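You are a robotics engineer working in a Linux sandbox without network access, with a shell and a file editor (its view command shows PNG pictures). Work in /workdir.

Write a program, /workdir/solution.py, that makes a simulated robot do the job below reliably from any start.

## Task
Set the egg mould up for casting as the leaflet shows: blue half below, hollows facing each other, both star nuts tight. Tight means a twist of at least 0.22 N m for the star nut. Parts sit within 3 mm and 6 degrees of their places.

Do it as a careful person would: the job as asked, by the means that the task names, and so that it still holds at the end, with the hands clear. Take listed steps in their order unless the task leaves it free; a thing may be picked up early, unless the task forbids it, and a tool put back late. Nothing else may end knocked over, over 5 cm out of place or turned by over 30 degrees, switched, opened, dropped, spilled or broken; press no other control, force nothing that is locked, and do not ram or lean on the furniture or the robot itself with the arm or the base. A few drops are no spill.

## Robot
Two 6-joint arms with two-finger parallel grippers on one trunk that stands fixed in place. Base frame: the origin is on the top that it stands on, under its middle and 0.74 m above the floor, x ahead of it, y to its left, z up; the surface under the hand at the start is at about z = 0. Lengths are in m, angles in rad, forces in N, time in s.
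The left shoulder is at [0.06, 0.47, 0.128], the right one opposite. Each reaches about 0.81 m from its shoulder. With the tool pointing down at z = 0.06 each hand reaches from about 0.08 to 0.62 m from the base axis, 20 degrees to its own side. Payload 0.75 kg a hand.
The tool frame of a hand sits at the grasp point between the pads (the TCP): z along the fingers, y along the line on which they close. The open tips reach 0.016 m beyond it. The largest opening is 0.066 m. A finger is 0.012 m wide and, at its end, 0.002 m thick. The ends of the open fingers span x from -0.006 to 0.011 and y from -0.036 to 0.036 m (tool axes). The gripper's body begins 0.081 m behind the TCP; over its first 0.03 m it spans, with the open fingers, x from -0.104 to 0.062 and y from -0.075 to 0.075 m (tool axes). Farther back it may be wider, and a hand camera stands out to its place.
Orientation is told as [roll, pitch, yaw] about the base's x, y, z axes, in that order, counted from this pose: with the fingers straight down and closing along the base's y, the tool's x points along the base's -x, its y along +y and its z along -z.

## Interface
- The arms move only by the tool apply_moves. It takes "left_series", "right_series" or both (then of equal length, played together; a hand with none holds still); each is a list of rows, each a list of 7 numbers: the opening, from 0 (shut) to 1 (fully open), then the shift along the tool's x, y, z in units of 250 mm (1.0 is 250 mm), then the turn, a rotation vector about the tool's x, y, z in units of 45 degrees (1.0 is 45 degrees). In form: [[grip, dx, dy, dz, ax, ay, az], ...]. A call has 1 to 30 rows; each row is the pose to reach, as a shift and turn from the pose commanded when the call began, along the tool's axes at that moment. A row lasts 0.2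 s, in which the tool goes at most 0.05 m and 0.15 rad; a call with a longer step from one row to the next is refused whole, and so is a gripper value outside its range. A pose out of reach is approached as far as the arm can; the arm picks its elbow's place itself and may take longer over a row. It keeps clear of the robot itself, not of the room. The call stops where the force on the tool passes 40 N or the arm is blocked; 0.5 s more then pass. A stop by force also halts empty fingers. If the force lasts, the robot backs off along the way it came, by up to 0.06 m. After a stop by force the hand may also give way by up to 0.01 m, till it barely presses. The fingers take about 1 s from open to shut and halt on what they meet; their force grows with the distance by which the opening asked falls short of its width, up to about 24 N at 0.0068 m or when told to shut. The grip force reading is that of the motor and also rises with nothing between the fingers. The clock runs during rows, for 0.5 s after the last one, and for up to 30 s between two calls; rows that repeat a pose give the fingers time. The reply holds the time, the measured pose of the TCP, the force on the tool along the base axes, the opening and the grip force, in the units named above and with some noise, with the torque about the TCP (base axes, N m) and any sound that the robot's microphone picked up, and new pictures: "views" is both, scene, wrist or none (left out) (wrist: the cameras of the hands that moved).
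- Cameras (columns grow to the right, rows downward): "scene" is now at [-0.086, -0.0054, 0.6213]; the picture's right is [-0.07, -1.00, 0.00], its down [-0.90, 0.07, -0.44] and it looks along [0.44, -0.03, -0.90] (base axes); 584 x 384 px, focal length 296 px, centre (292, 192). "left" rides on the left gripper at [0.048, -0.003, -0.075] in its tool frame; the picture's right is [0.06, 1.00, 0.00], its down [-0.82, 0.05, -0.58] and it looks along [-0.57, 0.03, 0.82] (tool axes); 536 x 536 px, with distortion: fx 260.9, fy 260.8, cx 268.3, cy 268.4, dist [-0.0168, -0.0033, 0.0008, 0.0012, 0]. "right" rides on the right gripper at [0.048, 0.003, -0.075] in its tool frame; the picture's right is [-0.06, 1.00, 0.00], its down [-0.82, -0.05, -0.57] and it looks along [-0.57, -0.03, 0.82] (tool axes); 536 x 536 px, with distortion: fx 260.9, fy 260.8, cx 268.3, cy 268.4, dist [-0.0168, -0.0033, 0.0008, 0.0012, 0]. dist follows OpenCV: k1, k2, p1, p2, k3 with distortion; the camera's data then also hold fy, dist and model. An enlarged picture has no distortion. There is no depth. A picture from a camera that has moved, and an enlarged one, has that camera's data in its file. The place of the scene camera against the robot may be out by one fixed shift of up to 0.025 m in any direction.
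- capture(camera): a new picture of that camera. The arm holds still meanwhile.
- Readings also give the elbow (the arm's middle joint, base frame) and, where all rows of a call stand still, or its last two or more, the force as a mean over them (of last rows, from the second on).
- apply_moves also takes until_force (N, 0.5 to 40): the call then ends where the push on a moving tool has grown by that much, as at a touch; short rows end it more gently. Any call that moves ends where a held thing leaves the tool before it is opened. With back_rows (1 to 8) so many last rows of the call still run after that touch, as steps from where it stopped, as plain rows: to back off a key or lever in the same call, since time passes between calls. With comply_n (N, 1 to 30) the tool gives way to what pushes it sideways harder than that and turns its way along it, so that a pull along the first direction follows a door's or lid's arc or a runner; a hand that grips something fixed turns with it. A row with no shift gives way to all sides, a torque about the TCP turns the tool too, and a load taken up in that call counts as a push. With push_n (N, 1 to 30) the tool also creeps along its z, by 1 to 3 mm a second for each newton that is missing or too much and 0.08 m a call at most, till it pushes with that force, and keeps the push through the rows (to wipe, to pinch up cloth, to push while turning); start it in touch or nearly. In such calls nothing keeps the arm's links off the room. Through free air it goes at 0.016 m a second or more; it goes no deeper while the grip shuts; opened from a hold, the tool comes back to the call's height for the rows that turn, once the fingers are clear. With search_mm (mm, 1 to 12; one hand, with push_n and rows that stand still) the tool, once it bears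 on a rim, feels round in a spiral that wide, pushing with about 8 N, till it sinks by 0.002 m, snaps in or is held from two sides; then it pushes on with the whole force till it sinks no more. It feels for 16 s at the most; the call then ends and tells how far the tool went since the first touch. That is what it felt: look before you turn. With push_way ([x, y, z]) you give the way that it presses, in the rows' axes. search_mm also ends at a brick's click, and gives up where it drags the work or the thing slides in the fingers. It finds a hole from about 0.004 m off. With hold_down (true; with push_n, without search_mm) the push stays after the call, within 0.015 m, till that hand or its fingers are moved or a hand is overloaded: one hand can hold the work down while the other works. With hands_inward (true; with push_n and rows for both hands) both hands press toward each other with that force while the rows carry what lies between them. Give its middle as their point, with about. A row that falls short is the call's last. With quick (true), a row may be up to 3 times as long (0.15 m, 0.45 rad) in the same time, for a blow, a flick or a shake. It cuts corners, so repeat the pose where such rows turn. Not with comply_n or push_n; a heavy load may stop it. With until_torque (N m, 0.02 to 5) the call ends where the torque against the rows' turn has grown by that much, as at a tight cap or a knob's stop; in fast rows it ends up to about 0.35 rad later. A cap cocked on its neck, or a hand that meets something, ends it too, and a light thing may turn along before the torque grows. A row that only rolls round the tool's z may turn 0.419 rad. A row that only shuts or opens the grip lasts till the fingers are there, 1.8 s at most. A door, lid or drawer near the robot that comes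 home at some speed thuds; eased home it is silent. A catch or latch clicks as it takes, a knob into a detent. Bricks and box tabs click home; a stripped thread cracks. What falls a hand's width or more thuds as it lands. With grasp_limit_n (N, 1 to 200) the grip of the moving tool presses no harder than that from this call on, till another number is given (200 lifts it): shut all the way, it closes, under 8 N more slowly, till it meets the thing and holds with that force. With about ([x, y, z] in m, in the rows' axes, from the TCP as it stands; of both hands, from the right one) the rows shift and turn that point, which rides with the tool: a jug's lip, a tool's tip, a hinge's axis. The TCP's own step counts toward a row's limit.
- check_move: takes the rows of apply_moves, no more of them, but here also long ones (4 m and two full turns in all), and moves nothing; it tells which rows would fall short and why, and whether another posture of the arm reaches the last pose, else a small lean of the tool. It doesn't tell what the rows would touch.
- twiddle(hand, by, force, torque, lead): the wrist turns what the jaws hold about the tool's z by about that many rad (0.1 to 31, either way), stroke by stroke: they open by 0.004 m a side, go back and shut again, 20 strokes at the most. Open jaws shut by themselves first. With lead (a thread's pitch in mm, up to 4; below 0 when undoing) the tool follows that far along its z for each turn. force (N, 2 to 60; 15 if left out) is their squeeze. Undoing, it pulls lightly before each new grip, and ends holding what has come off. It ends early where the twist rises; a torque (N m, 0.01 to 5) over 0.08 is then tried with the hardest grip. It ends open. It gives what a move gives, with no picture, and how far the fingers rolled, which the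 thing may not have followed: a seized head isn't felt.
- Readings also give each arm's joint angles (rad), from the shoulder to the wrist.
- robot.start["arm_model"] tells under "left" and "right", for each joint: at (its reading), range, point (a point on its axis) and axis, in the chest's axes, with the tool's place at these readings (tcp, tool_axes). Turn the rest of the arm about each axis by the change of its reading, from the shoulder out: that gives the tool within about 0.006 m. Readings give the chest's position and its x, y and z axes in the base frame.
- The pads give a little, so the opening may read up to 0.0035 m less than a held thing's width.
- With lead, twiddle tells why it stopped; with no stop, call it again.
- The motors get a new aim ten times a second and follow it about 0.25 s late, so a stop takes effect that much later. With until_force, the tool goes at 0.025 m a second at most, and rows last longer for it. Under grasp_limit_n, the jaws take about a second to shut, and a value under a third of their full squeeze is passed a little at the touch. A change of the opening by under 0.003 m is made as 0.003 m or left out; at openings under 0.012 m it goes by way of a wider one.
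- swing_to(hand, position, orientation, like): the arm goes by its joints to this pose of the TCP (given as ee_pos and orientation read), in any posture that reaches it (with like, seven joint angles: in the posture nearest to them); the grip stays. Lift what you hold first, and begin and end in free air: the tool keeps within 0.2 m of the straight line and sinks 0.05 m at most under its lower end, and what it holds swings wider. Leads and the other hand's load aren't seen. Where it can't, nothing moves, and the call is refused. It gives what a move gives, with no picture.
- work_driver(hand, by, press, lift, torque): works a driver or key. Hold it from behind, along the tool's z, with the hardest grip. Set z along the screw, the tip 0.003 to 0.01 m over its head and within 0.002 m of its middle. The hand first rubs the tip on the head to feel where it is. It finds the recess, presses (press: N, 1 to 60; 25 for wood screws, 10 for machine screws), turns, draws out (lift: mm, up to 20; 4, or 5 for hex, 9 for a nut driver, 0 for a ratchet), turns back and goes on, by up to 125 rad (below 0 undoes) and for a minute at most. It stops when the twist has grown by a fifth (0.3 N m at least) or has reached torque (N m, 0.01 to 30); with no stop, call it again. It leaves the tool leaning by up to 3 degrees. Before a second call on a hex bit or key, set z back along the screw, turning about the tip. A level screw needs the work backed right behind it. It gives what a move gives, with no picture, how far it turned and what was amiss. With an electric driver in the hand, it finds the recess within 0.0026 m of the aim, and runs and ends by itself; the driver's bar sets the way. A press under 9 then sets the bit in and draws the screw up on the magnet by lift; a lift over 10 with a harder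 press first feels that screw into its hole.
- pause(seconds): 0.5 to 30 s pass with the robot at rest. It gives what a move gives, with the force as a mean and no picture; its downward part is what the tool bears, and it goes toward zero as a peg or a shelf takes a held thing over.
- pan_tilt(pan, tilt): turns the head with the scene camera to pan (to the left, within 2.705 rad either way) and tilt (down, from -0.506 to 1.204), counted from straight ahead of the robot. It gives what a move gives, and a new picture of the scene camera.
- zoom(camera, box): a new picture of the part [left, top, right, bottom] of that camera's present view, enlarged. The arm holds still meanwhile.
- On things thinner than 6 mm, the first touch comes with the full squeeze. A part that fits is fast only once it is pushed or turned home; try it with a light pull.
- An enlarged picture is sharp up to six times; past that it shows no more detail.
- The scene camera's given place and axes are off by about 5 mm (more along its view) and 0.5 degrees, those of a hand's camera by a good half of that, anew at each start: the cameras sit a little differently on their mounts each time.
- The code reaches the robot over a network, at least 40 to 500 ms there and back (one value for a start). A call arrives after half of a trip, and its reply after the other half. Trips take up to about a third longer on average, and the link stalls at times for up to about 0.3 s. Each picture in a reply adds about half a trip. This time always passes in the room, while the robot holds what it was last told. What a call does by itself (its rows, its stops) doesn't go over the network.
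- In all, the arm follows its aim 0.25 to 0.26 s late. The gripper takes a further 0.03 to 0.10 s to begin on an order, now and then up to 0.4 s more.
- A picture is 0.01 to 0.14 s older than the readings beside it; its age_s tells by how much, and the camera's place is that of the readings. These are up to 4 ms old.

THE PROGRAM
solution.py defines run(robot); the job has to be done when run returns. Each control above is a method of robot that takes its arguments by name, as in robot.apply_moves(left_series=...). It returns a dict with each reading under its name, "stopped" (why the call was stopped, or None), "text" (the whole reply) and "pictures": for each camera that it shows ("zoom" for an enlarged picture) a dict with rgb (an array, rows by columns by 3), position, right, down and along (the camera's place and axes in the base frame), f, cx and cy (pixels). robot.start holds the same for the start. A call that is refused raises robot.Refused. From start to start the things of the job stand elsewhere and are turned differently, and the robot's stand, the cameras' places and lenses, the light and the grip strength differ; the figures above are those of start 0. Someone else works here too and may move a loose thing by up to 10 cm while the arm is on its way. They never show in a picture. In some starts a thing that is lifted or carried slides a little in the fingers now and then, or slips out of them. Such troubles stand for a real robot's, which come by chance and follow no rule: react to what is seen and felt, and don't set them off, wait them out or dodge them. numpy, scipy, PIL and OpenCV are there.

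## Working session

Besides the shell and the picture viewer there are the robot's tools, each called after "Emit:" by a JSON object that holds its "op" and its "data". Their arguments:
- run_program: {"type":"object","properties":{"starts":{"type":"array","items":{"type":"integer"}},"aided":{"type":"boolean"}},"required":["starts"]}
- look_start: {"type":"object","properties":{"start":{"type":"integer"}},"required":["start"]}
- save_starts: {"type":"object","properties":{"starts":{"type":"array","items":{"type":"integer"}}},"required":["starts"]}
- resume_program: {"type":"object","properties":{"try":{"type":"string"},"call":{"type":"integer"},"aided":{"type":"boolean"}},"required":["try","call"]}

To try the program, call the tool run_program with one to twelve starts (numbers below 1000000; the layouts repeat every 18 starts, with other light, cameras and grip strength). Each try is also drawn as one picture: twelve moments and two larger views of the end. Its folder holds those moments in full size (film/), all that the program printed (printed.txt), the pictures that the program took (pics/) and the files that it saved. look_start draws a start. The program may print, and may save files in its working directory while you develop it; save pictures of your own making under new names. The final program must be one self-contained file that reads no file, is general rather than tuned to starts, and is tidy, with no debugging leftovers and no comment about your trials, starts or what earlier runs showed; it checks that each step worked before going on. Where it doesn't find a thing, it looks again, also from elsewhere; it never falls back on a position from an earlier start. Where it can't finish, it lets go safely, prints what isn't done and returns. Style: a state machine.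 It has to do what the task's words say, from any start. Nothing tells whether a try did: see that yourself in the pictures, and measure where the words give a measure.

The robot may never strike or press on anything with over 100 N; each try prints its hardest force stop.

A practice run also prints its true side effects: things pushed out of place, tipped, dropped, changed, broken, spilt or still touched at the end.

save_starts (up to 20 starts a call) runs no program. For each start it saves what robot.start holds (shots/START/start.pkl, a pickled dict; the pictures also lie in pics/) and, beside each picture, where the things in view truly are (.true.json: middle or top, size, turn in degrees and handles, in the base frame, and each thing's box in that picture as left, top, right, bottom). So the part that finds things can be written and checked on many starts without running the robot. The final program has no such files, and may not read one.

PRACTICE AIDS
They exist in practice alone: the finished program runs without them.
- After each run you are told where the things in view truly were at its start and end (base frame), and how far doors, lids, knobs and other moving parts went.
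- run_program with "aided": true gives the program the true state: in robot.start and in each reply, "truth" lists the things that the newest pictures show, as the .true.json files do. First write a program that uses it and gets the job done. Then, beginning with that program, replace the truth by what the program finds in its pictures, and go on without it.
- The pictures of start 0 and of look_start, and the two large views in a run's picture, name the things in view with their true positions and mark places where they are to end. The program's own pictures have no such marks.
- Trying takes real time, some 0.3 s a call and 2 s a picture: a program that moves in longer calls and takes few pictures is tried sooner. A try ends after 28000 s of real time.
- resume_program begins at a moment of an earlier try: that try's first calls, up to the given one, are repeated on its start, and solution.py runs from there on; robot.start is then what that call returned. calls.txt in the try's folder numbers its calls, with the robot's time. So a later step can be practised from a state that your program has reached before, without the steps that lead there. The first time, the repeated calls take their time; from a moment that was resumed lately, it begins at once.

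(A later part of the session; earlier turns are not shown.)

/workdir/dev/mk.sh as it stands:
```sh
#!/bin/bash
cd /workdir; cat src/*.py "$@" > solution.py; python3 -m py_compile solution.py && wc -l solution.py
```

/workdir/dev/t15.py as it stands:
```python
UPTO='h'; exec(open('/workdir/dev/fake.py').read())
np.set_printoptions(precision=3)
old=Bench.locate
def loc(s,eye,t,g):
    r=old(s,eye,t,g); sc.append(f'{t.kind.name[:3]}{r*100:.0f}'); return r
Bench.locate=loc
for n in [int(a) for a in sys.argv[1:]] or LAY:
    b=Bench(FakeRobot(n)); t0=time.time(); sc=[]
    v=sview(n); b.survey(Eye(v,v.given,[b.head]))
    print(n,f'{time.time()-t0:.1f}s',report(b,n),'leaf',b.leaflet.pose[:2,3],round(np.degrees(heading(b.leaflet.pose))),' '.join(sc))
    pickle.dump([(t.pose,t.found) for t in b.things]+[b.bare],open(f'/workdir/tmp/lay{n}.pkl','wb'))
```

```bash
cd /workdir && cut -c1-150 runs/026_start148/log.txt | grep -v "jacket\|pink\|clamp\|line \|spout\|core pin\|leaflet\|pin block\|star nut\|base ok" | head -90
```

```text
survey #269 t0
    v1 spacer ok s0.93 n63 u0.3 [-0.0  0.3 -0.1][-0.0  0.0  0.0]
    v1 spacer ok s0.94 n68 u0.3 [ 0.0  0.4 -0.1][-0.0 -0.0 -0.0]
inspect #276 t400
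approach #279 t403 right spacer relay lean 45 [ 210.2 -104.5    4.5]
    anchor True 11 [-0.5  7.8 -1.4][-1.3 -0.2 -1.1]
    v3 spacer ok s0.76 n74 u0.9 [-0.1  0.5  0.6][-0.1 -0.0 -0.0]
    v3 spacer ok s0.88 n83 u1.0 [-0.1  0.6  0.5][ 0.1  0.1 -0.0]
descend #282 t412
    v4 spacer ok s0.85 n77 u1.0 [-0.0  0.4  0.6][-0.1 -0.0 -0.0]
    v4 spacer ok s0.90 n78 u1.2 [-0.1  0.3  0.7][ 0.1  0.1 -0.0]
    v5 spacer ok s0.92 n78 u0.8 [-0.1  0.3  0.3][-0.2 -0.0 -0.0]
    v5 spacer ok s0.96 n37 u0.5 [-0.2  0.1  0.1][0.1 0.0 0.0]
grasp #287 t420
      fingers 0 -> 21.2 moved [0.0 0.2 0.1][ 0.1 -0.1 -0.1]
    v6 held spacer ok s0.98 n57 u0.3 [ 0.4 -0.1  0.3][0.2 0.1 0.1]
    v6 spacer ok s0.88 n74 u0.5 [ 0.2 -0.2  0.1][ 0.0  0.1 -0.0]
carry_over #290 t424
put_down #292 t430
    JUMP from s0.87
    v7 held spacer ok s0.88 n56 u1.1 [-0.1  0.0  2.5][-0.3 -1.9 -0.2]
    anchor False 7 [0.0 0.0 0.0][0.0 0.0 0.0]
    anchor False 1 [0.0 0.0 0.0][0.0 0.0 0.0]
release #295 t435
      fingers 38 -> 38.2 moved [ 0.4 -0.8 -0.9][-0.3 -0.1  0.1]
survey #298 t439
    v10 spacer ok s0.93 n68 u0.4 [ 0.1 -0.7 -0.1][-0.0 -0.0  0.0]
    v10 spacer ok s0.84 n49 u0.9 [-2.9 -1.0 -0.0][-0.4 -0.2  0.6]
    LOCATE spacer True 0.69 of 19 at [143.0  43.0  12.0] tilt 90
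inspect #306 t446
approach #309 t451 left spacer relay lean 47 [143.1  43.0  12.0]
    anchor True 8 [ 8.6 -9.0 -4.0][ 1.4  1.1 -0.1]
    v12 spacer ok s0.90 n86 u0.8 [ 0.3  0.9 -0.5][ 0.2  0.1 -0.1]
    v12 spacer ok s0.96 n79 u0.5 [ 0.3 -0.0 -0.2][-0.1 -0.1 -0.0]
descend #312 t467
    v13 spacer ok s0.92 n83 u1.0 [ 0.5 -0.3 -0.7][ 0.1 -0.0  0.0]
    v14 blue half ok s0.97 n20 u1.3 [ 0.1 -0.6 -0.3][-0.2  0.2 -0.2]
    v14 spacer ok s0.89 n79 u0.6 [ 0.3 -0.2 -0.4][-0.0 -0.1  0.2]
grasp #316 t472
      fingers 0 -> 22.7 moved [ 0.2 -0.6  0.8][-0.3  0.0  0.1]
    v15 held spacer ok s0.94 n58 u0.3 [-0.2  0.0 -0.2][ 0.3 -0.0  0.1]
    v15 spacer ok s0.96 n77 u0.9 [-0.5 -0.5  0.3][-0.1  0.0  0.0]
carry_over #319 t476
put_down #321 t483
    v16 held spacer ok s0.98 n57 u0.6 [ 0.2  0.0 -0.1][-0.3  0.3 -0.2]
    anchor True 8 [-6.5  1.6  3.1][-0.1 -0.6 -0.6]
release #324 t488
      fingers 38 -> 37.6 moved [-0.7 -0.4  0.1][-0.0  0.0 -0.1]
withdraw #326 t490
    v17 spacer ok s0.91 n75 u1.7 [-1.3 -1.9  1.3][-0.0  0.2  0.0]
approach #328 t492 left spacer seat lean 0 [199.5  79.0   4.5]
    anchor True 9 [ 1.4 -3.6 -1.2][0.2 0.4 0.4]
    v18 spacer ok s0.90 n76 u1.5 [-1.0  0.0  1.1][ 0.2 -0.3  0.0]
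descend #332 t504
    v19 spacer ok s0.93 n78 u1.5 [-0.0 -0.5  0.9][ 0.2 -0.1  0.0]
    v20 spacer ok s0.94 n81 u1.2 [-0.3 -0.3  0.9][0.1 0.0 0.0]
grasp #336 t510
      fingers 0 -> 22.5 moved [ 0.1 -0.2  0.1][-0.2  0.1  0.0]
    v21 held spacer ok s0.88 n56 u0.7 [ 0.4  0.1 -0.8][-0.6  0.3 -0.0]
carry_over #339 t514
    STOPPED apply_moves stopped in row 5 (left hand): the held thing left the tool; the commanded pose is now the measured one
  EXC Trouble('the left arm was stopped: stopped in row 5 (left hand): the held thing left the tool; the commanded pose is now the measured one')
  PRINT carry_over: the left arm was stopped: stopped in row 5 (left hand): the held thing left the tool; the commanded pose is now the measured one
recover #341 t516
      fingers 0 -> 0.0 moved [0.0 0.0 0.1][0.0 0.0 0.0]
survey #343 t520
    v22 spacer ok s0.93 n67 u0.2 [ 0.2  0.2 -0.1][-0.0 -0.0 -0.0]
    v22 spacer ok s0.91 n59 u0.4 [ 1.2  0.5 -0.1][ 0.0 -0.0  0.0]
    LOCATE spacer True 0.78 of 39 at [235.1  78.5   4.5] tilt 0
inspect #351 t525
approach #354 t530 left spacer seat lean 0 [235.1  78.5   4.5]
    v24 spacer ok s0.89 n78 u1.1 [-0.5 -0.4  0.7][ 0.1 -0.1  0.0]
descend #357 t538
    v25 spacer ok s0.93 n80 u1.1 [-0.2 -0.1  0.8][ 0.1 -0.1  0.0]
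    v26 spacer ok s0.94 n83 u1.0 [-0.2 -0.2  0.6][ 0.1 -0.0  0.0]
grasp #363 t547
      fingers 0 -> 21.4 moved [-0.1 -0.3  0.0][-0.1 -0.0  0.0]
    v27 held spacer ok s0.85 n55 u0.7 [ 0.6  0.0 -0.8][0.0 0.8 0.0]
carry_over #366 t550
reroute #366 t550
carry_over #366 t550
put_down #368 t554
    JUMP from s0.98
    v28 held spacer ok s0.99 n54 u0.5 [0.2 0.0 3.1][-0.1 -0.3 -0.0]
    v28 spacer ok s0.92 n63 u0.9 [-0.3 -0.0  0.7][-0.1  0.1 -0.0]
release #371 t559
      fingers 38 -> 38.3 moved [ 0.2 -0.6 -0.3][-0.2 -0.0  0.0]
withdraw #373 t562
    v29 spacer ok s0.91 n78 u1.1 [-0.1 -0.8  0.7][ 0.1 -0.3  0.0]
    v29 spacer ok s0.96 n61 u0.9 [-0.1  0.1  0.7][-0.1  0.1 -0.0]
```

```bash
cd /workdir && dev/mk.sh dev/log.py && rm -rf tmp/src27 && cp -r src tmp/src27 && timeout 550 python3 dev/t15.py 2>&1 | tail -25 | cut -c1-200
```

```text
2242 solution.py
0 19.7s scale 1.0006 rms 0.4 leaf [ 0.51  -0.035] -89 blu92 pin81 bas84 lea68 pin89 cla89 jac79 jac76 gui63 gui64 spo84 spo74 spa78 spa78 sta75 sta75 cor74 cor69
1 17.4s scale 1.0002 rms 0.4 leaf [ 0.551 -0.016] -90 blu89 pin93 bas82 lea69 pin89 cla80 jac77 jac76 gui60 gui59 spo88 spo83 spa81 spa79 sta81 sta72 cor64 cor60
3 18.3s scale 0.9996 rms 0.3 leaf [0.516 0.022] -86 blu87 pin91 bas85 lea62 pin85 cla90 jac82 jac79 gui57 gui54 spo80 spo67 spa81 spa75 sta77 sta77 cor64 cor64
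4 18.6s scale 1.0014 rms 0.5 leaf [ 0.549 -0.011] -90 blu87 pin92 bas84 lea72 pin89 cla93 jac76 jac73 gui64 gui62 spo80 spo74 spa78 spa77 sta76 sta76 cor68 cor58
5 22.8s scale 1.0006 rms 0.6 core pin off 4.4mm 1 0; leaf [ 0.546 -0.041] -90 blu90 pin89 bas82 lea71 pin89 cla89 jac76 jac73 gui59 gui59 spo75 spo74 spa77 spa77 sta82 sta81 cor64 cor62
6 18.4s scale 1.0002 rms 0.3 leaf [0.487 0.052] -87 blu91 pin90 bas87 lea71 pin90 cla92 jac82 jac76 gui63 gui62 spo77 spo70 spa80 spa79 sta75 sta71 cor63 cor61
9 19.6s scale 0.9992 rms 0.4 core pin off 4.0mm 12 0; leaf [ 0.48  -0.007] -85 blu90 pin91 bas82 lea70 pin89 cla92 jac80 jac78 gui62 gui60 spo79 spo78 spa78 spa77 sta80 sta76 cor67 cor0 cor63
12 22.1s scale 1.0002 rms 0.6 leaf [ 0.564 -0.128] -88 blu91 pin92 bas84 lea69 pin92 cla90 jac85 jac77 gui62 gui61 spo78 spo66 spa79 spa76 sta78 sta73 cor68 cor63
13 20.4s scale 0.9998 rms 0.5 leaf [0.498 0.001] -87 blu78 pin91 bas84 lea71 pin91 cla91 jac79 jac78 gui61 gui60 spo70 spo66 spa77 spa77 sta79 sta78 cor58 cor57
15 21.1s scale 1.0007 rms 0.4 leaf [ 0.554 -0.109] -92 blu92 pin92 bas84 lea69 pin90 cla91 jac78 jac76 gui63 gui59 spo82 spo81 spa80 spa80 sta77 sta72 cor60 cor61
16 21.2s scale 1.0001 rms 0.4 leaf [ 0.543 -0.12 ] -90 blu89 pin92 bas84 lea44 pin89 cla93 jac78 jac75 gui65 gui63 spo82 spo74 spa82 spa81 sta80 sta71 cor71 cor59
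17 18.3s scale 0.9998 rms 0.5 leaf [ 0.544 -0.019] -94 blu89 pin91 bas84 lea72 pin89 cla91 jac74 jac73 gui61 gui60 spo81 spo70 spa77 spa76 sta77 sta74 cor63 cor55
```

Emit:
{"op": "run_program", "data": {"starts": [162,163,165,166,167,168,171,174,175,177,178,179]}}

```text
start 162: the program ran to its end; ended at 1489 s after 702 calls; force stops 0; side effects: none; picture: runs/027_start162/film.png
truly, at the start (base frame, m): lower mould half middle [0.22, 0.339, 0.011], turned -154.0 degrees; upper mould half middle [0.284, 0.201, 0.011], turned 14.0 degrees; clamp plate middle [0.43, -0.019, 0.005], turned -91.0 degrees; guide pin middle [0.281, -0.234, 0.03], turned -90.0 degrees; mould jacket middle [0.489, 0.295, 0.011], turned 0.0 degrees; spacer middle [0.171, -0.001, 0.005], turned -167.0 degrees; core pin middle [0.203, -0.063, 0.007], turned 72.0 degrees; pouring spout middle [0.183, -0.176, 0.025], turned -179.0 degrees; guide pin middle [0.335, -0.234, 0.03], turned -90.0 degrees; mould jacket middle [0.446, -0.356, 0.011], turned 90.0 degrees; spacer middle [0.091, -0.03, 0.005], turned 174.0 degrees; core pin middle [0.173, -0.281, 0.007], turned -112.0 degrees; pouring spout middle [0.371, -0.455, 0.025], turned 31.0 degrees; star nut middle [0.187, 0.117, 0.009], turned 19.0 degrees; star nut middle [0.091, -0.156, 0.009], turned -68.0 degrees; mould base middle [0.323, -0.012, 0.049], turned -90.0 degrees
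truly, at the end (base frame, m): clamp plate middle [0.317, -0.016, 0.069], turned -90.0 degrees; mould jacket middle [0.318, -0.015, 0.052], turned -91.0 degrees; spacer middle [0.318, 0.102, 0.078], turned -158.0 degrees; core pin middle [0.318, 0.037, 0.067], turned 86.0 degrees; pouring spout middle [0.318, 0.009, 0.083], turned -149.0 degrees; mould jacket middle [0.319, -0.015, 0.031], turned 90.0 degrees; spacer middle [0.318, -0.133, 0.078], turned 158.0 degrees; core pin middle [0.316, -0.069, 0.067], turned 100.0 degrees; pouring spout middle [0.317, -0.039, 0.083], turned -179.0 degrees; star nut middle [0.318, 0.103, 0.091], turned -156.0 degrees; star nut middle [0.317, -0.133, 0.091], turned 31.0 degrees; short clock hand middle [0.273, 0.602, 0.005], turned -90.0 degrees; pin block middle [0.307, -0.303, 0.012], turned -90.0 degrees; long clock hand middle [0.371, 0.623, 0.005], turned -90.0 degrees; folded green t-shirt middle [0.203, -0.695, 0.031], turned -89.0 degrees; folded green t-shirt middle [0.213, -0.691, 0.01], turned -91.0 degrees
#702 The mould is set up.

start 163: the program ran to its end; ended at 1469 s after 659 calls; force stops 0; side effects: none; picture: runs/027_start163/film.png
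truly, at the start (base frame, m): lower mould half middle [0.109, 0.198, 0.011], turned -76.0 degrees; upper mould half middle [0.248, 0.302, 0.011], turned 80.0 degrees; clamp plate middle [0.42, -0.011, 0.005], turned -91.0 degrees; guide pin middle [0.292, -0.21, 0.03], turned -92.0 degrees; mould jacket middle [0.41, 0.342, 0.011], turned 117.0 degrees; spacer middle [0.194, -0.076, 0.005], turned -59.0 degrees; core pin middle [0.125, -0.076, 0.007], turned 168.0 degrees; pouring spout middle [0.191, -0.02, 0.025], turned 31.0 degrees; guide pin middle [0.346, -0.212, 0.03], turned -92.0 degrees; mould jacket middle [0.456, -0.268, 0.011], turned 71.0 degrees; spacer middle [0.465, 0.168, 0.005], turned -104.0 degrees; core pin middle [0.336, -0.42, 0.007], turned 55.0 degrees; pouring spout middle [0.181, -0.244, 0.025], turned -81.0 degrees; star nut middle [0.07, -0.085, 0.009], turned -56.0 degrees; star nut middle [0.174, -0.357, 0.009], turned 134.0 degrees; pin block middle [0.317, -0.279, 0.012], turned -92.0 degrees
truly, at the end (base frame, m): clamp plate middle [0.318, -0.013, 0.069], turned -92.0 degrees; mould jacket middle [0.318, -0.014, 0.052], turned 88.0 degrees; spacer middle [0.314, -0.13, 0.078], turned 2.0 degrees; core pin middle [0.32, 0.039, 0.067], turned 87.0 degrees; pouring spout middle [0.319, 0.01, 0.083], turned -1.0 degrees; mould jacket middle [0.318, -0.013, 0.031], turned 88.0 degrees; spacer middle [0.321, 0.105, 0.078], turned -118.0 degrees; core pin middle [0.316, -0.066, 0.067], turned 95.0 degrees; pouring spout middle [0.317, -0.037, 0.083], turned -173.0 degrees; star nut middle [0.321, 0.105, 0.091], turned -86.0 degrees; star nut middle [0.314, -0.131, 0.091], turned -47.0 degrees; short clock hand middle [0.273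, 0.602, 0.005], turned -90.0 degrees; long clock hand middle [0.371, 0.623, 0.005], turned -90.0 degrees; folded green t-shirt middle [0.203, -0.695, 0.031], turned -89.0 degrees; pin block middle [0.317, -0.279, 0.012], turned -92.0 degrees; folded green t-shirt middle [0.213, -0.691, 0.01], turned -91.0 degrees
#659 The mould is set up.

start 165: the program ran to its end; ended at 2023 s after 887 calls; force stops 0; side effects: none; picture: runs/027_start165/film.png
truly, at the start (base frame, m): lower mould half middle [0.304, 0.245, 0.011], turned -68.0 degrees; upper mould half middle [0.113, 0.194, 0.011], turned -3.0 degrees; clamp plate middle [0.432, 0.014, 0.005], turned -85.0 degrees; guide pin middle [0.281, -0.234, 0.03], turned -90.0 degrees; mould jacket middle [0.519, 0.351, 0.011], turned -126.0 degrees; spacer middle [0.084, -0.211, 0.005], turned 105.0 degrees; core pin middle [0.258, -0.442, 0.007], turned -134.0 degrees; pouring spout middle [0.24, -0.33, 0.025], turned -13.0 degrees; guide pin middle [0.335, -0.234, 0.03], turned -90.0 degrees; mould jacket middle [0.562, -0.286, 0.011], turned -179.0 degrees; spacer middle [0.194, -0.201, 0.005], turned -168.0 degrees; core pin middle [0.042, -0.278, 0.007], turned -57.0 degrees; pouring spout middle [0.503, -0.415, 0.025], turned -39.0 degrees; star nut middle [0.343, 0.418, 0.009], turned 138.0 degrees; star nut middle [0.138, -0.155, 0.009], turned -99.0 degrees; pin block middle [0.308, -0.302, 0.012], turned -90.0 degrees
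truly, at the end (base frame, m): clamp plate middle [0.308, -0.007, 0.069], turned -83.0 degrees; mould jacket middle [0.308, -0.007, 0.031], turned 97.0 degrees; spacer middle [0.321, -0.124, 0.078], turned -175.0 degrees; core pin middle [0.314, -0.059, 0.067], turned 96.0 degrees; pouring spout middle [0.311, -0.03, 0.083], turned -67.0 degrees; mould jacket middle [0.308, -0.007, 0.052], turned -83.0 degrees; spacer middle [0.292, 0.11, 0.078], turned 74.0 degrees; core pin middle [0.301, 0.046, 0.067], turned 21.0 degrees; pouring spout middle [0.305, 0.018, 0.083], turned 15.0 degrees; star nut middle [0.292, 0.109, 0.091], turned -157.0 degrees; star nut middle [0.321, -0.125, 0.091], turned 68.0 degrees; short clock hand middle [0.273, 0.602, 0.005], turned -90.0 degrees; pin block middle [0.308, -0.302, 0.012], turned -90.0 degrees; long clock hand middle [0.371, 0.623, 0.005], turned -90.0 degrees; folded green t-shirt middle [0.203, -0.695, 0.031], turned -89.0 degrees; folded green t-shirt middle [0.213, -0.691, 0.01], turned -91.0 degrees
#139 approach: the jacket is not where it was
#191 sight: the base is not in sight
#203 the pink half is not to be seen in its place
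#711 carry_over: the right arm was stopped: stopped in row 5 (right hand): the held thing left the tool; the commanded pose is now the measured one
#887 The mould is set up.

start 166: the program ran to its end; ended at 1489 s after 664 calls; force stops 0; side effects: none; picture: runs/027_start166/film.png
truly, at the start (base frame, m): lower mould half middle [0.514, 0.337, 0.011], turned 101.0 degrees; upper mould half middle [0.324, 0.356, 0.011], turned -100.0 degrees; clamp plate middle [0.453, -0.105, 0.005], turned 74.0 degrees; guide pin middle [0.281, -0.234, 0.03], turned -90.0 degrees; mould jacket middle [0.427, 0.338, 0.011], turned -93.0 degrees; spacer middle [0.142, -0.023, 0.005], turned -104.0 degrees; core pin middle [0.31, -0.185, 0.007], turned 86.0 degrees; pouring spout middle [0.299, -0.458, 0.025], turned -123.0 degrees; guide pin middle [0.335, -0.234, 0.03], turned -90.0 degrees; mould jacket middle [0.539, -0.398, 0.011], turned -111.0 degrees; spacer middle [0.212, -0.107, 0.005], turned -169.0 degrees; core pin middle [0.219, -0.222, 0.007], turned 11.0 degrees; pouring spout middle [0.143, -0.331, 0.025], turned 92.0 degrees; star nut middle [0.128, 0.225, 0.009], turned 50.0 degrees; star nut middle [0.158, -0.155, 0.009], turned 67.0 degrees; mould base middle [0.323, -0.012, 0.049], turned -90.0 degrees
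truly, at the end (base frame, m): upper mould half middle [0.319, -0.012, 0.053], turned 89.0 degrees; clamp plate middle [0.32, -0.012, 0.069], turned 89.0 degrees; mould jacket middle [0.319, -0.013, 0.052], turned -91.0 degrees; spacer middle [0.321, 0.105, 0.078], turned -153.0 degrees; core pin middle [0.32, 0.041, 0.067], turned 41.0 degrees; pouring spout middle [0.319, -0.036, 0.083], turned 175.0 degrees; mould jacket middle [0.318, -0.013, 0.031], turned -91.0 degrees; spacer middle [0.317, -0.13, 0.078], turned -125.0 degrees; core pin middle [0.318, -0.065, 0.067], turned 90.0 degrees; pouring spout middle [0.32, 0.012, 0.083], turned -29.0 degrees; star nut middle [0.321, 0.106, 0.091], turned 78.0 degrees; star nut middle [0.317, -0.13, 0.091], turned 125.0 degrees; short clock hand middle [0.273, 0.602, 0.005], turned -90.0 degrees; pin block middle [0.308, -0.303, 0.012], turned -90.0 degrees; long clock hand middle [0.371, 0.623, 0.005], turned -90.0 degrees; folded green t-shirt middle [0.203, -0.695, 0.031], turned -89.0 degrees
#664 The mould is set up.

start 167: the program ran to its end; ended at 1507 s after 682 calls; force stops 0; side effects: none; picture: runs/027_start167/film.png
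truly, at the start (base frame, m): lower mould half middle [0.155, 0.317, 0.011], turned -5.0 degrees; upper mould half middle [0.298, 0.265, 0.011], turned -94.0 degrees; clamp plate middle [0.473, -0.015, 0.005], turned -86.0 degrees; guide pin middle [0.289, -0.23, 0.03], turned -81.0 degrees; mould jacket middle [0.483, 0.28, 0.011], turned -18.0 degrees; spacer middle [0.088, 0.155, 0.005], turned 115.0 degrees; core pin middle [0.14, -0.058, 0.007], turned -21.0 degrees; pouring spout middle [0.222, -0.182, 0.025], turned -31.0 degrees; guide pin middle [0.342, -0.222, 0.03], turned -81.0 degrees; mould jacket middle [0.465, -0.294, 0.011], turned -102.0 degrees; spacer middle [0.095, -0.156, 0.005], turned 68.0 degrees; core pin middle [0.223, -0.415, 0.007], turned -56.0 degrees; pouring spout middle [0.223, -0.071, 0.025], turned -115.0 degrees; star nut middle [0.172, 0.245, 0.009], turned -105.0 degrees; star nut middle [0.205, 0.093, 0.009], turned 50.0 degrees; mould base middle [0.323, -0.012, 0.049], turned -90.0 degrees
truly, at the end (base frame, m): clamp plate middle [0.319, -0.007, 0.069], turned -88.0 degrees; mould jacket middle [0.32, -0.008, 0.052], turned -88.0 degrees; spacer middle [0.315, 0.111, 0.078], turned -137.0 degrees; core pin middle [0.321, -0.06, 0.067], turned -32.0 degrees; pouring spout middle [0.319, 0.018, 0.083], turned 46.0 degrees; mould jacket middle [0.32, -0.007, 0.031], turned -88.0 degrees; spacer middle [0.322, -0.124, 0.078], turned 130.0 degrees; core pin middle [0.318, 0.046, 0.067], turned 99.0 degrees; pouring spout middle [0.32, -0.03, 0.083], turned -69.0 degrees; star nut middle [0.314, 0.111, 0.091], turned 83.0 degrees; star nut middle [0.322, -0.125, 0.091], turned -43.0 degrees; short clock hand middle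 [0.273, 0.602, 0.005], turned -90.0 degrees; long clock hand middle [0.371, 0.623, 0.005], turned -90.0 degrees; folded green t-shirt middle [0.203, -0.695, 0.031], turned -89.0 degrees; pin block middle [0.326, -0.293, 0.012], turned -81.0 degrees; hen hour tile middle [0.263, 0.693, 0.007], turned -83.0 degrees
#682 The mould is set up.

start 168: the program ran to its end; ended at 1448 s after 691 calls; force stops 0; side effects: none; picture: runs/027_start168/film.png
truly, at the start (base frame, m): lower mould half middle [0.101, 0.213, 0.011], turned 18.0 degrees; upper mould half middle [0.257, 0.271, 0.011], turned -80.0 degrees; clamp plate middle [0.383, 0.0, 0.005], turned -87.0 degrees; guide pin middle [0.231, -0.234, 0.03], turned -90.0 degrees; mould jacket middle [0.382, 0.286, 0.011], turned 104.0 degrees; spacer middle [0.147, -0.196, 0.005], turned -126.0 degrees; core pin middle [0.435, -0.232, 0.007], turned 142.0 degrees; pouring spout middle [0.099, -0.336, 0.025], turned 120.0 degrees; guide pin middle [0.285, -0.234, 0.03], turned -90.0 degrees; mould jacket middle [0.462, -0.373, 0.011], turned 46.0 degrees; spacer middle [0.015, -0.107, 0.005], turned -54.0 degrees; core pin middle [0.378, -0.17, 0.007], turned -111.0 degrees; pouring spout middle [0.316, -0.483, 0.025], turned 175.0 degrees; star nut middle [0.087, -0.004, 0.009], turned 66.0 degrees; star nut middle [0.178, 0.101, 0.009], turned -107.0 degrees; mould base middle [0.273, -0.012, 0.049], turned -90.0 degrees
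truly, at the end (base frame, m): clamp plate middle [0.272, -0.012, 0.069], turned -91.0 degrees; mould jacket middle [0.271, -0.013, 0.052], turned -91.0 degrees; spacer middle [0.27, -0.13, 0.078], turned 37.0 degrees; core pin middle [0.272, 0.041, 0.067], turned 86.0 degrees; pouring spout middle [0.272, 0.012, 0.083], turned -31.0 degrees; mould jacket middle [0.271, -0.013, 0.031], turned 89.0 degrees; spacer middle [0.273, 0.106, 0.078], turned -156.0 degrees; core pin middle [0.271, -0.065, 0.067], turned 100.0 degrees; pouring spout middle [0.271, -0.036, 0.083], turned -171.0 degrees; star nut middle [0.269, -0.131, 0.091], turned -87.0 degrees; star nut middle [0.272, 0.105, 0.091], turned 34.0 degrees; short clock hand middle [0.223, 0.602, 0.005], turned -90.0 degrees; long clock hand middle [0.321, 0.623, 0.005], turned -90.0 degrees; pin block middle [0.258, -0.302, 0.012], turned -90.0 degrees; folded green t-shirt middle [0.153, -0.695, 0.031], turned -89.0 degrees; flower tile middle [0.278, 0.693, 0.007], turned -78.0 degrees
#74 approach: the blue half is not where it was
#691 The mould is set up.

start 171: the program ran to its end; ended at 1254 s after 587 calls; force stops 0; side effects: none; picture: runs/027_start171/film.png
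truly, at the start (base frame, m): lower mould half middle [0.115, 0.113, 0.011], turned -100.0 degrees; upper mould half middle [0.306, 0.202, 0.011], turned -12.0 degrees; clamp plate middle [0.377, -0.012, 0.005], turned -90.0 degrees; guide pin middle [0.256, -0.257, 0.03], turned -89.0 degrees; mould jacket middle [0.455, 0.357, 0.011], turned 35.0 degrees; spacer middle [0.168, -0.014, 0.005], turned -144.0 degrees; core pin middle [0.229, -0.352, 0.021], turned 86.0 degrees; pouring spout middle [0.148, -0.349, 0.025], turned 38.0 degrees; guide pin middle [0.31, -0.256, 0.03], turned -89.0 degrees; mould jacket middle [0.449, -0.34, 0.011], turned -89.0 degrees; spacer middle [0.328, -0.192, 0.005], turned -106.0 degrees; core pin middle [0.126, -0.098, 0.007], turned 34.0 degrees; pouring spout middle [0.177, -0.189, 0.025], turned 1.0 degrees; star nut middle [0.129, 0.286, 0.009], turned -109.0 degrees; star nut middle [0.083, -0.209, 0.009], turned 10.0 degrees; long clock hand middle [0.321, 0.623, 0.005], turned -90.0 degrees
truly, at the end (base frame, m): clamp plate middle [0.272, -0.012, 0.069], turned -90.0 degrees; mould jacket middle [0.272, -0.013, 0.052], turned -90.0 degrees; core pin middle [0.273, -0.065, 0.067], turned 42.0 degrees; pouring spout middle [0.273, 0.013, 0.083], turned -53.0 degrees; mould jacket middle [0.272, -0.012, 0.031], turned -90.0 degrees; spacer middle [0.272, -0.129, 0.078], turned -31.0 degrees; core pin middle [0.272, 0.041, 0.067], turned 105.0 degrees; pouring spout middle [0.273, -0.036, 0.083], turned -180.0 degrees; star nut middle [0.272, 0.106, 0.091], turned -26.0 degrees; star nut middle [0.272, -0.13, 0.091], turned -167.0 degrees; short clock hand middle [0.223, 0.602, 0.005], turned -90.0 degrees; pin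 block middle [0.285, -0.325, 0.012], turned -89.0 degrees; long clock hand middle [0.321, 0.623, 0.005], turned -90.0 degrees; folded green t-shirt middle [0.153, -0.695, 0.031], turned -89.0 degrees; flower tile middle [0.278, 0.693, 0.007], turned -78.0 degrees; folded green t-shirt middle [0.163, -0.691, 0.01], turned -91.0 degrees
#587 The mould is set up.

start 174: the program ran to its end; ended at 1852 s after 739 calls; force stops 0; side effects: none; picture: runs/027_start174/film.png
truly, at the start (base frame, m): lower mould half middle [0.091, 0.14, 0.011], turned -96.0 degrees; upper mould half middle [0.307, 0.224, 0.011], turned -101.0 degrees; clamp plate middle [0.444, -0.19, 0.005], turned -88.0 degrees; guide pin middle [0.286, -0.338, 0.03], turned -91.0 degrees; mould jacket middle [0.462, 0.258, 0.011], turned -173.0 degrees; spacer middle [0.114, -0.083, 0.005], turned 41.0 degrees; core pin middle [0.071, -0.344, 0.007], turned -99.0 degrees; pouring spout middle [0.188, -0.22, 0.025], turned 175.0 degrees; guide pin middle [0.34, -0.338, 0.03], turned -91.0 degrees; mould jacket middle [0.498, -0.488, 0.011], turned -126.0 degrees; spacer middle [0.172, -0.031, 0.005], turned -53.0 degrees; core pin middle [0.211, -0.317, 0.007], turned -39.0 degrees; pouring spout middle [0.478, -0.257, 0.025], turned 87.0 degrees; star nut middle [0.56, 0.135, 0.009], turned 31.0 degrees; star nut middle [0.191, 0.046, 0.009], turned 88.0 degrees; pin block middle [0.313, -0.406, 0.012], turned -91.0 degrees
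truly, at the end (base frame, m): clamp plate middle [0.322, -0.111, 0.069], turned -90.0 degrees; mould jacket middle [0.323, -0.111, 0.052], turned -90.0 degrees; spacer middle [0.322, -0.23, 0.078], turned -161.0 degrees; core pin middle [0.322, -0.057, 0.067], turned 107.0 degrees; pouring spout middle [0.322, -0.086, 0.083], turned 70.0 degrees; mould jacket middle [0.323, -0.112, 0.031], turned -90.0 degrees; spacer middle [0.322, 0.006, 0.078], turned 49.0 degrees; core pin middle [0.322, -0.164, 0.067], turned 68.0 degrees; pouring spout middle [0.322, -0.134, 0.083], turned 56.0 degrees; star nut middle [0.322, -0.23, 0.091], turned 174.0 degrees; star nut middle [0.322, 0.006, 0.091], turned -151.0 degrees; short clock hand middle [0.273, 0.502, 0.005], turned -90.0 degrees; pin block middle [0.312, -0.406, 0.012], turned -90.0 degrees; hen hour tile middle [0.263, 0.593, 0.007], turned -83.0 degrees; long clock hand middle [0.371, 0.523, 0.005], turned -90.0 degrees; flower tile middle [0.328, 0.593, 0.007], turned -78.0 degrees
#130 approach: the pink half is not where it was
#739 The mould is set up.

start 175: the program ran to its end; ended at 1730 s after 651 calls; force stops 0; side effects: none; picture: runs/027_start175/film.png
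truly, at the start (base frame, m): lower mould half middle [0.086, 0.178, 0.011], turned -157.0 degrees; upper mould half middle [0.293, 0.297, 0.011], turned -97.0 degrees; clamp plate middle [0.385, 0.008, 0.005], turned -93.0 degrees; guide pin middle [0.217, -0.209, 0.03], turned -88.0 degrees; mould jacket middle [0.387, 0.339, 0.011], turned -93.0 degrees; spacer middle [0.143, -0.139, 0.005], turned -162.0 degrees; core pin middle [0.028, -0.105, 0.007], turned 106.0 degrees; pouring spout middle [0.419, -0.446, 0.025], turned -176.0 degrees; guide pin middle [0.271, -0.206, 0.03], turned -88.0 degrees; mould jacket middle [0.447, -0.314, 0.011], turned -137.0 degrees; spacer middle [0.139, 0.018, 0.005], turned -157.0 degrees; core pin middle [0.439, -0.018, 0.007], turned 7.0 degrees; pouring spout middle [0.402, -0.174, 0.025], turned -164.0 degrees; star nut middle [0.177, 0.332, 0.009], turned -49.0 degrees; star nut middle [0.176, -0.051, 0.009], turned -162.0 degrees; long clock hand middle [0.321, 0.623, 0.005], turned -90.0 degrees
truly, at the end (base frame, m): clamp plate middle [0.27, -0.011, 0.069], turned -90.0 degrees; mould jacket middle [0.271, -0.012, 0.052], turned -90.0 degrees; spacer middle [0.27, -0.129, 0.078], turned -85.0 degrees; core pin middle [0.27, -0.065, 0.067], turned 87.0 degrees; pouring spout middle [0.27, 0.013, 0.083], turned 140.0 degrees; mould jacket middle [0.271, -0.012, 0.031], turned -90.0 degrees; spacer middle [0.27, 0.105, 0.078], turned 68.0 degrees; core pin middle [0.269, 0.041, 0.067], turned 65.0 degrees; pouring spout middle [0.271, -0.035, 0.083], turned 0.0 degrees; star nut middle [0.27, 0.106, 0.091], turned 140.0 degrees; star nut middle [0.27, -0.13, 0.091], turned 78.0 degrees; short clock hand middle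 [0.223, 0.602, 0.005], turned -90.0 degrees; long clock hand middle [0.321, 0.623, 0.005], turned -90.0 degrees; pin block middle [0.247, -0.277, 0.012], turned -87.0 degrees; folded green t-shirt middle [0.153, -0.695, 0.031], turned -89.0 degrees; flower tile middle [0.278, 0.693, 0.007], turned -78.0 degrees
#330 approach: the star nut is not where it was
#651 The mould is set up.

start 177: the program ran to its end; ended at 1641 s after 738 calls; force stops 0; side effects: none; picture: runs/027_start177/film.png
truly, at the start (base frame, m): lower mould half middle [0.12, 0.209, 0.011], turned 78.0 degrees; upper mould half middle [0.36, 0.151, 0.011], turned -120.0 degrees; clamp plate middle [0.466, -0.089, 0.005], turned 92.0 degrees; guide pin middle [0.274, -0.328, 0.03], turned -88.0 degrees; mould jacket middle [0.5, 0.238, 0.011], turned -73.0 degrees; spacer middle [0.164, -0.018, 0.005], turned -139.0 degrees; core pin middle [0.464, -0.358, 0.007], turned 150.0 degrees; pouring spout middle [0.181, -0.188, 0.025], turned 87.0 degrees; guide pin middle [0.328, -0.327, 0.03], turned -88.0 degrees; mould jacket middle [0.477, -0.505, 0.011], turned 55.0 degrees; spacer middle [0.189, -0.303, 0.005], turned 120.0 degrees; core pin middle [0.405, -0.179, 0.007], turned 41.0 degrees; pouring spout middle [0.204, -0.45, 0.025], turned 95.0 degrees; star nut middle [0.092, -0.085, 0.009], turned 154.0 degrees; star nut middle [0.055, -0.328, 0.009], turned 161.0 degrees; long clock hand middle [0.371, 0.523, 0.005], turned -90.0 degrees
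truly, at the end (base frame, m): clamp plate middle [0.313, -0.11, 0.069], turned 90.0 degrees; mould jacket middle [0.314, -0.111, 0.052], turned -90.0 degrees; spacer middle [0.313, 0.007, 0.079], turned 6.0 degrees; core pin middle [0.314, -0.057, 0.067], turned 87.0 degrees; pouring spout middle [0.314, -0.086, 0.083], turned -18.0 degrees; mould jacket middle [0.314, -0.11, 0.031], turned 90.0 degrees; spacer middle [0.314, -0.228, 0.078], turned -24.0 degrees; core pin middle [0.314, -0.163, 0.067], turned 45.0 degrees; pouring spout middle [0.314, -0.134, 0.083], turned -131.0 degrees; star nut middle [0.313, 0.008, 0.092], turned 62.0 degrees; star nut middle [0.313, -0.228, 0.091], turned 174.0 degrees; short clock hand middle [0.273, 0.502, 0.005], turned -90.0 degrees; pin block middle [0.303, -0.396, 0.012], turned -88.0 degrees; hen hour tile middle [0.263, 0.593, 0.007], turned -83.0 degrees; long clock hand middle [0.371, 0.523, 0.005], turned -90.0 degrees; flower tile middle [0.328, 0.593, 0.007], turned -78.0 degrees
#120 approach: the pink half is not where it was
#738 The mould is set up.

start 178: the program ran to its end; ended at 1858 s after 668 calls; force stops 0; side effects: none; picture: runs/027_start178/film.png
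truly, at the start (base frame, m): lower mould half middle [0.114, 0.105, 0.011], turned 176.0 degrees; upper mould half middle [0.38, 0.205, 0.011], turned -78.0 degrees; clamp plate middle [0.441, -0.092, 0.005], turned 99.0 degrees; guide pin middle [0.281, -0.334, 0.03], turned -90.0 degrees; mould jacket middle [0.476, 0.238, 0.011], turned -93.0 degrees; spacer middle [0.238, 0.192, 0.005], turned 167.0 degrees; core pin middle [0.114, -0.357, 0.007], turned 70.0 degrees; pouring spout middle [0.435, -0.34, 0.025], turned 35.0 degrees; guide pin middle [0.335, -0.334, 0.03], turned -90.0 degrees; mould jacket middle [0.525, -0.43, 0.011], turned -2.0 degrees; spacer middle [0.139, -0.004, 0.005], turned -163.0 degrees; core pin middle [0.384, -0.481, 0.007], turned 25.0 degrees; pouring spout middle [0.226, -0.543, 0.025], turned 139.0 degrees; star nut middle [0.066, -0.125, 0.009], turned -95.0 degrees; star nut middle [0.191, -0.301, 0.009], turned 1.0 degrees; pin block middle [0.308, -0.402, 0.012], turned -90.0 degrees
truly, at the end (base frame, m): clamp plate middle [0.32, -0.112, 0.069], turned -90.0 degrees; mould jacket middle [0.32, -0.113, 0.052], turned -90.0 degrees; spacer middle [0.317, 0.006, 0.079], turned -81.0 degrees; core pin middle [0.319, -0.059, 0.067], turned -43.0 degrees; pouring spout middle [0.32, -0.087, 0.083], turned 154.0 degrees; mould jacket middle [0.32, -0.111, 0.031], turned 91.0 degrees; spacer middle [0.321, -0.23, 0.078], turned 158.0 degrees; core pin middle [0.319, -0.165, 0.067], turned 92.0 degrees; pouring spout middle [0.32, -0.136, 0.083], turned -176.0 degrees; star nut middle [0.32, -0.23, 0.091], turned 117.0 degrees; star nut middle [0.318, 0.006, 0.092], turned 48.0 degrees; short clock hand middle [0.273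, 0.502, 0.005], turned -90.0 degrees; pin block middle [0.308, -0.402, 0.012], turned -90.0 degrees; long clock hand middle [0.371, 0.523, 0.005], turned -90.0 degrees; hen hour tile middle [0.263, 0.593, 0.007], turned -83.0 degrees; flower tile middle [0.328, 0.593, 0.007], turned -78.0 degrees
#541 approach: the core pin is not where it was
#668 The mould is set up.

start 179: the program ran to its end; ended at 1435 s after 691 calls; force stops 0; side effects: none; picture: runs/027_start179/film.png
truly, at the start (base frame, m): lower mould half middle [0.212, 0.276, 0.011], turned -25.0 degrees; upper mould half middle [0.363, 0.376, 0.011], turned 85.0 degrees; clamp plate middle [0.432, 0.068, 0.005], turned -86.0 degrees; guide pin middle [0.281, -0.234, 0.03], turned -90.0 degrees; mould jacket middle [0.522, 0.344, 0.011], turned 26.0 degrees; spacer middle [0.166, -0.208, 0.005], turned 3.0 degrees; core pin middle [0.45, -0.101, 0.007], turned 65.0 degrees; pouring spout middle [0.346, -0.477, 0.025], turned 122.0 degrees; guide pin middle [0.335, -0.234, 0.03], turned -90.0 degrees; mould jacket middle [0.479, -0.39, 0.011], turned -41.0 degrees; spacer middle [0.206, -0.304, 0.005], turned 101.0 degrees; core pin middle [0.415, -0.196, 0.007], turned 23.0 degrees; pouring spout middle [0.179, -0.136, 0.025], turned 36.0 degrees; star nut middle [0.207, -0.05, 0.009], turned -55.0 degrees; star nut middle [0.131, 0.103, 0.009], turned 166.0 degrees; mould base middle [0.323, -0.012, 0.049], turned -90.0 degrees
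truly, at the end (base frame, m): upper mould half middle [0.321, -0.011, 0.053], turned -90.0 degrees; clamp plate middle [0.321, -0.011, 0.069], turned -90.0 degrees; mould jacket middle [0.321, -0.012, 0.052], turned -90.0 degrees; spacer middle [0.319, -0.13, 0.078], turned 68.0 degrees; core pin middle [0.322, 0.041, 0.067], turned 74.0 degrees; pouring spout middle [0.321, -0.035, 0.083], turned 61.0 degrees; mould jacket middle [0.321, -0.011, 0.031], turned 90.0 degrees; spacer middle [0.321, 0.105, 0.078], turned 45.0 degrees; core pin middle [0.321, -0.064, 0.067], turned 104.0 degrees; pouring spout middle [0.322, 0.014, 0.083], turned -86.0 degrees; star nut middle [0.319, -0.13, 0.091], turned 20.0 degrees; star nut middle [0.321, 0.106, 0.091], turned -71.0 degrees; short clock hand middle [0.273, 0.602, 0.005], turned -90.0 degrees; pin block middle [0.308, -0.303, 0.012], turned -90.0 degrees; folded green t-shirt middle [0.203, -0.695, 0.031], turned -89.0 degrees; long clock hand middle [0.371, 0.623, 0.005], turned -90.0 degrees
#73 approach: the blue half is not where it was
#691 The mould is set up.
```

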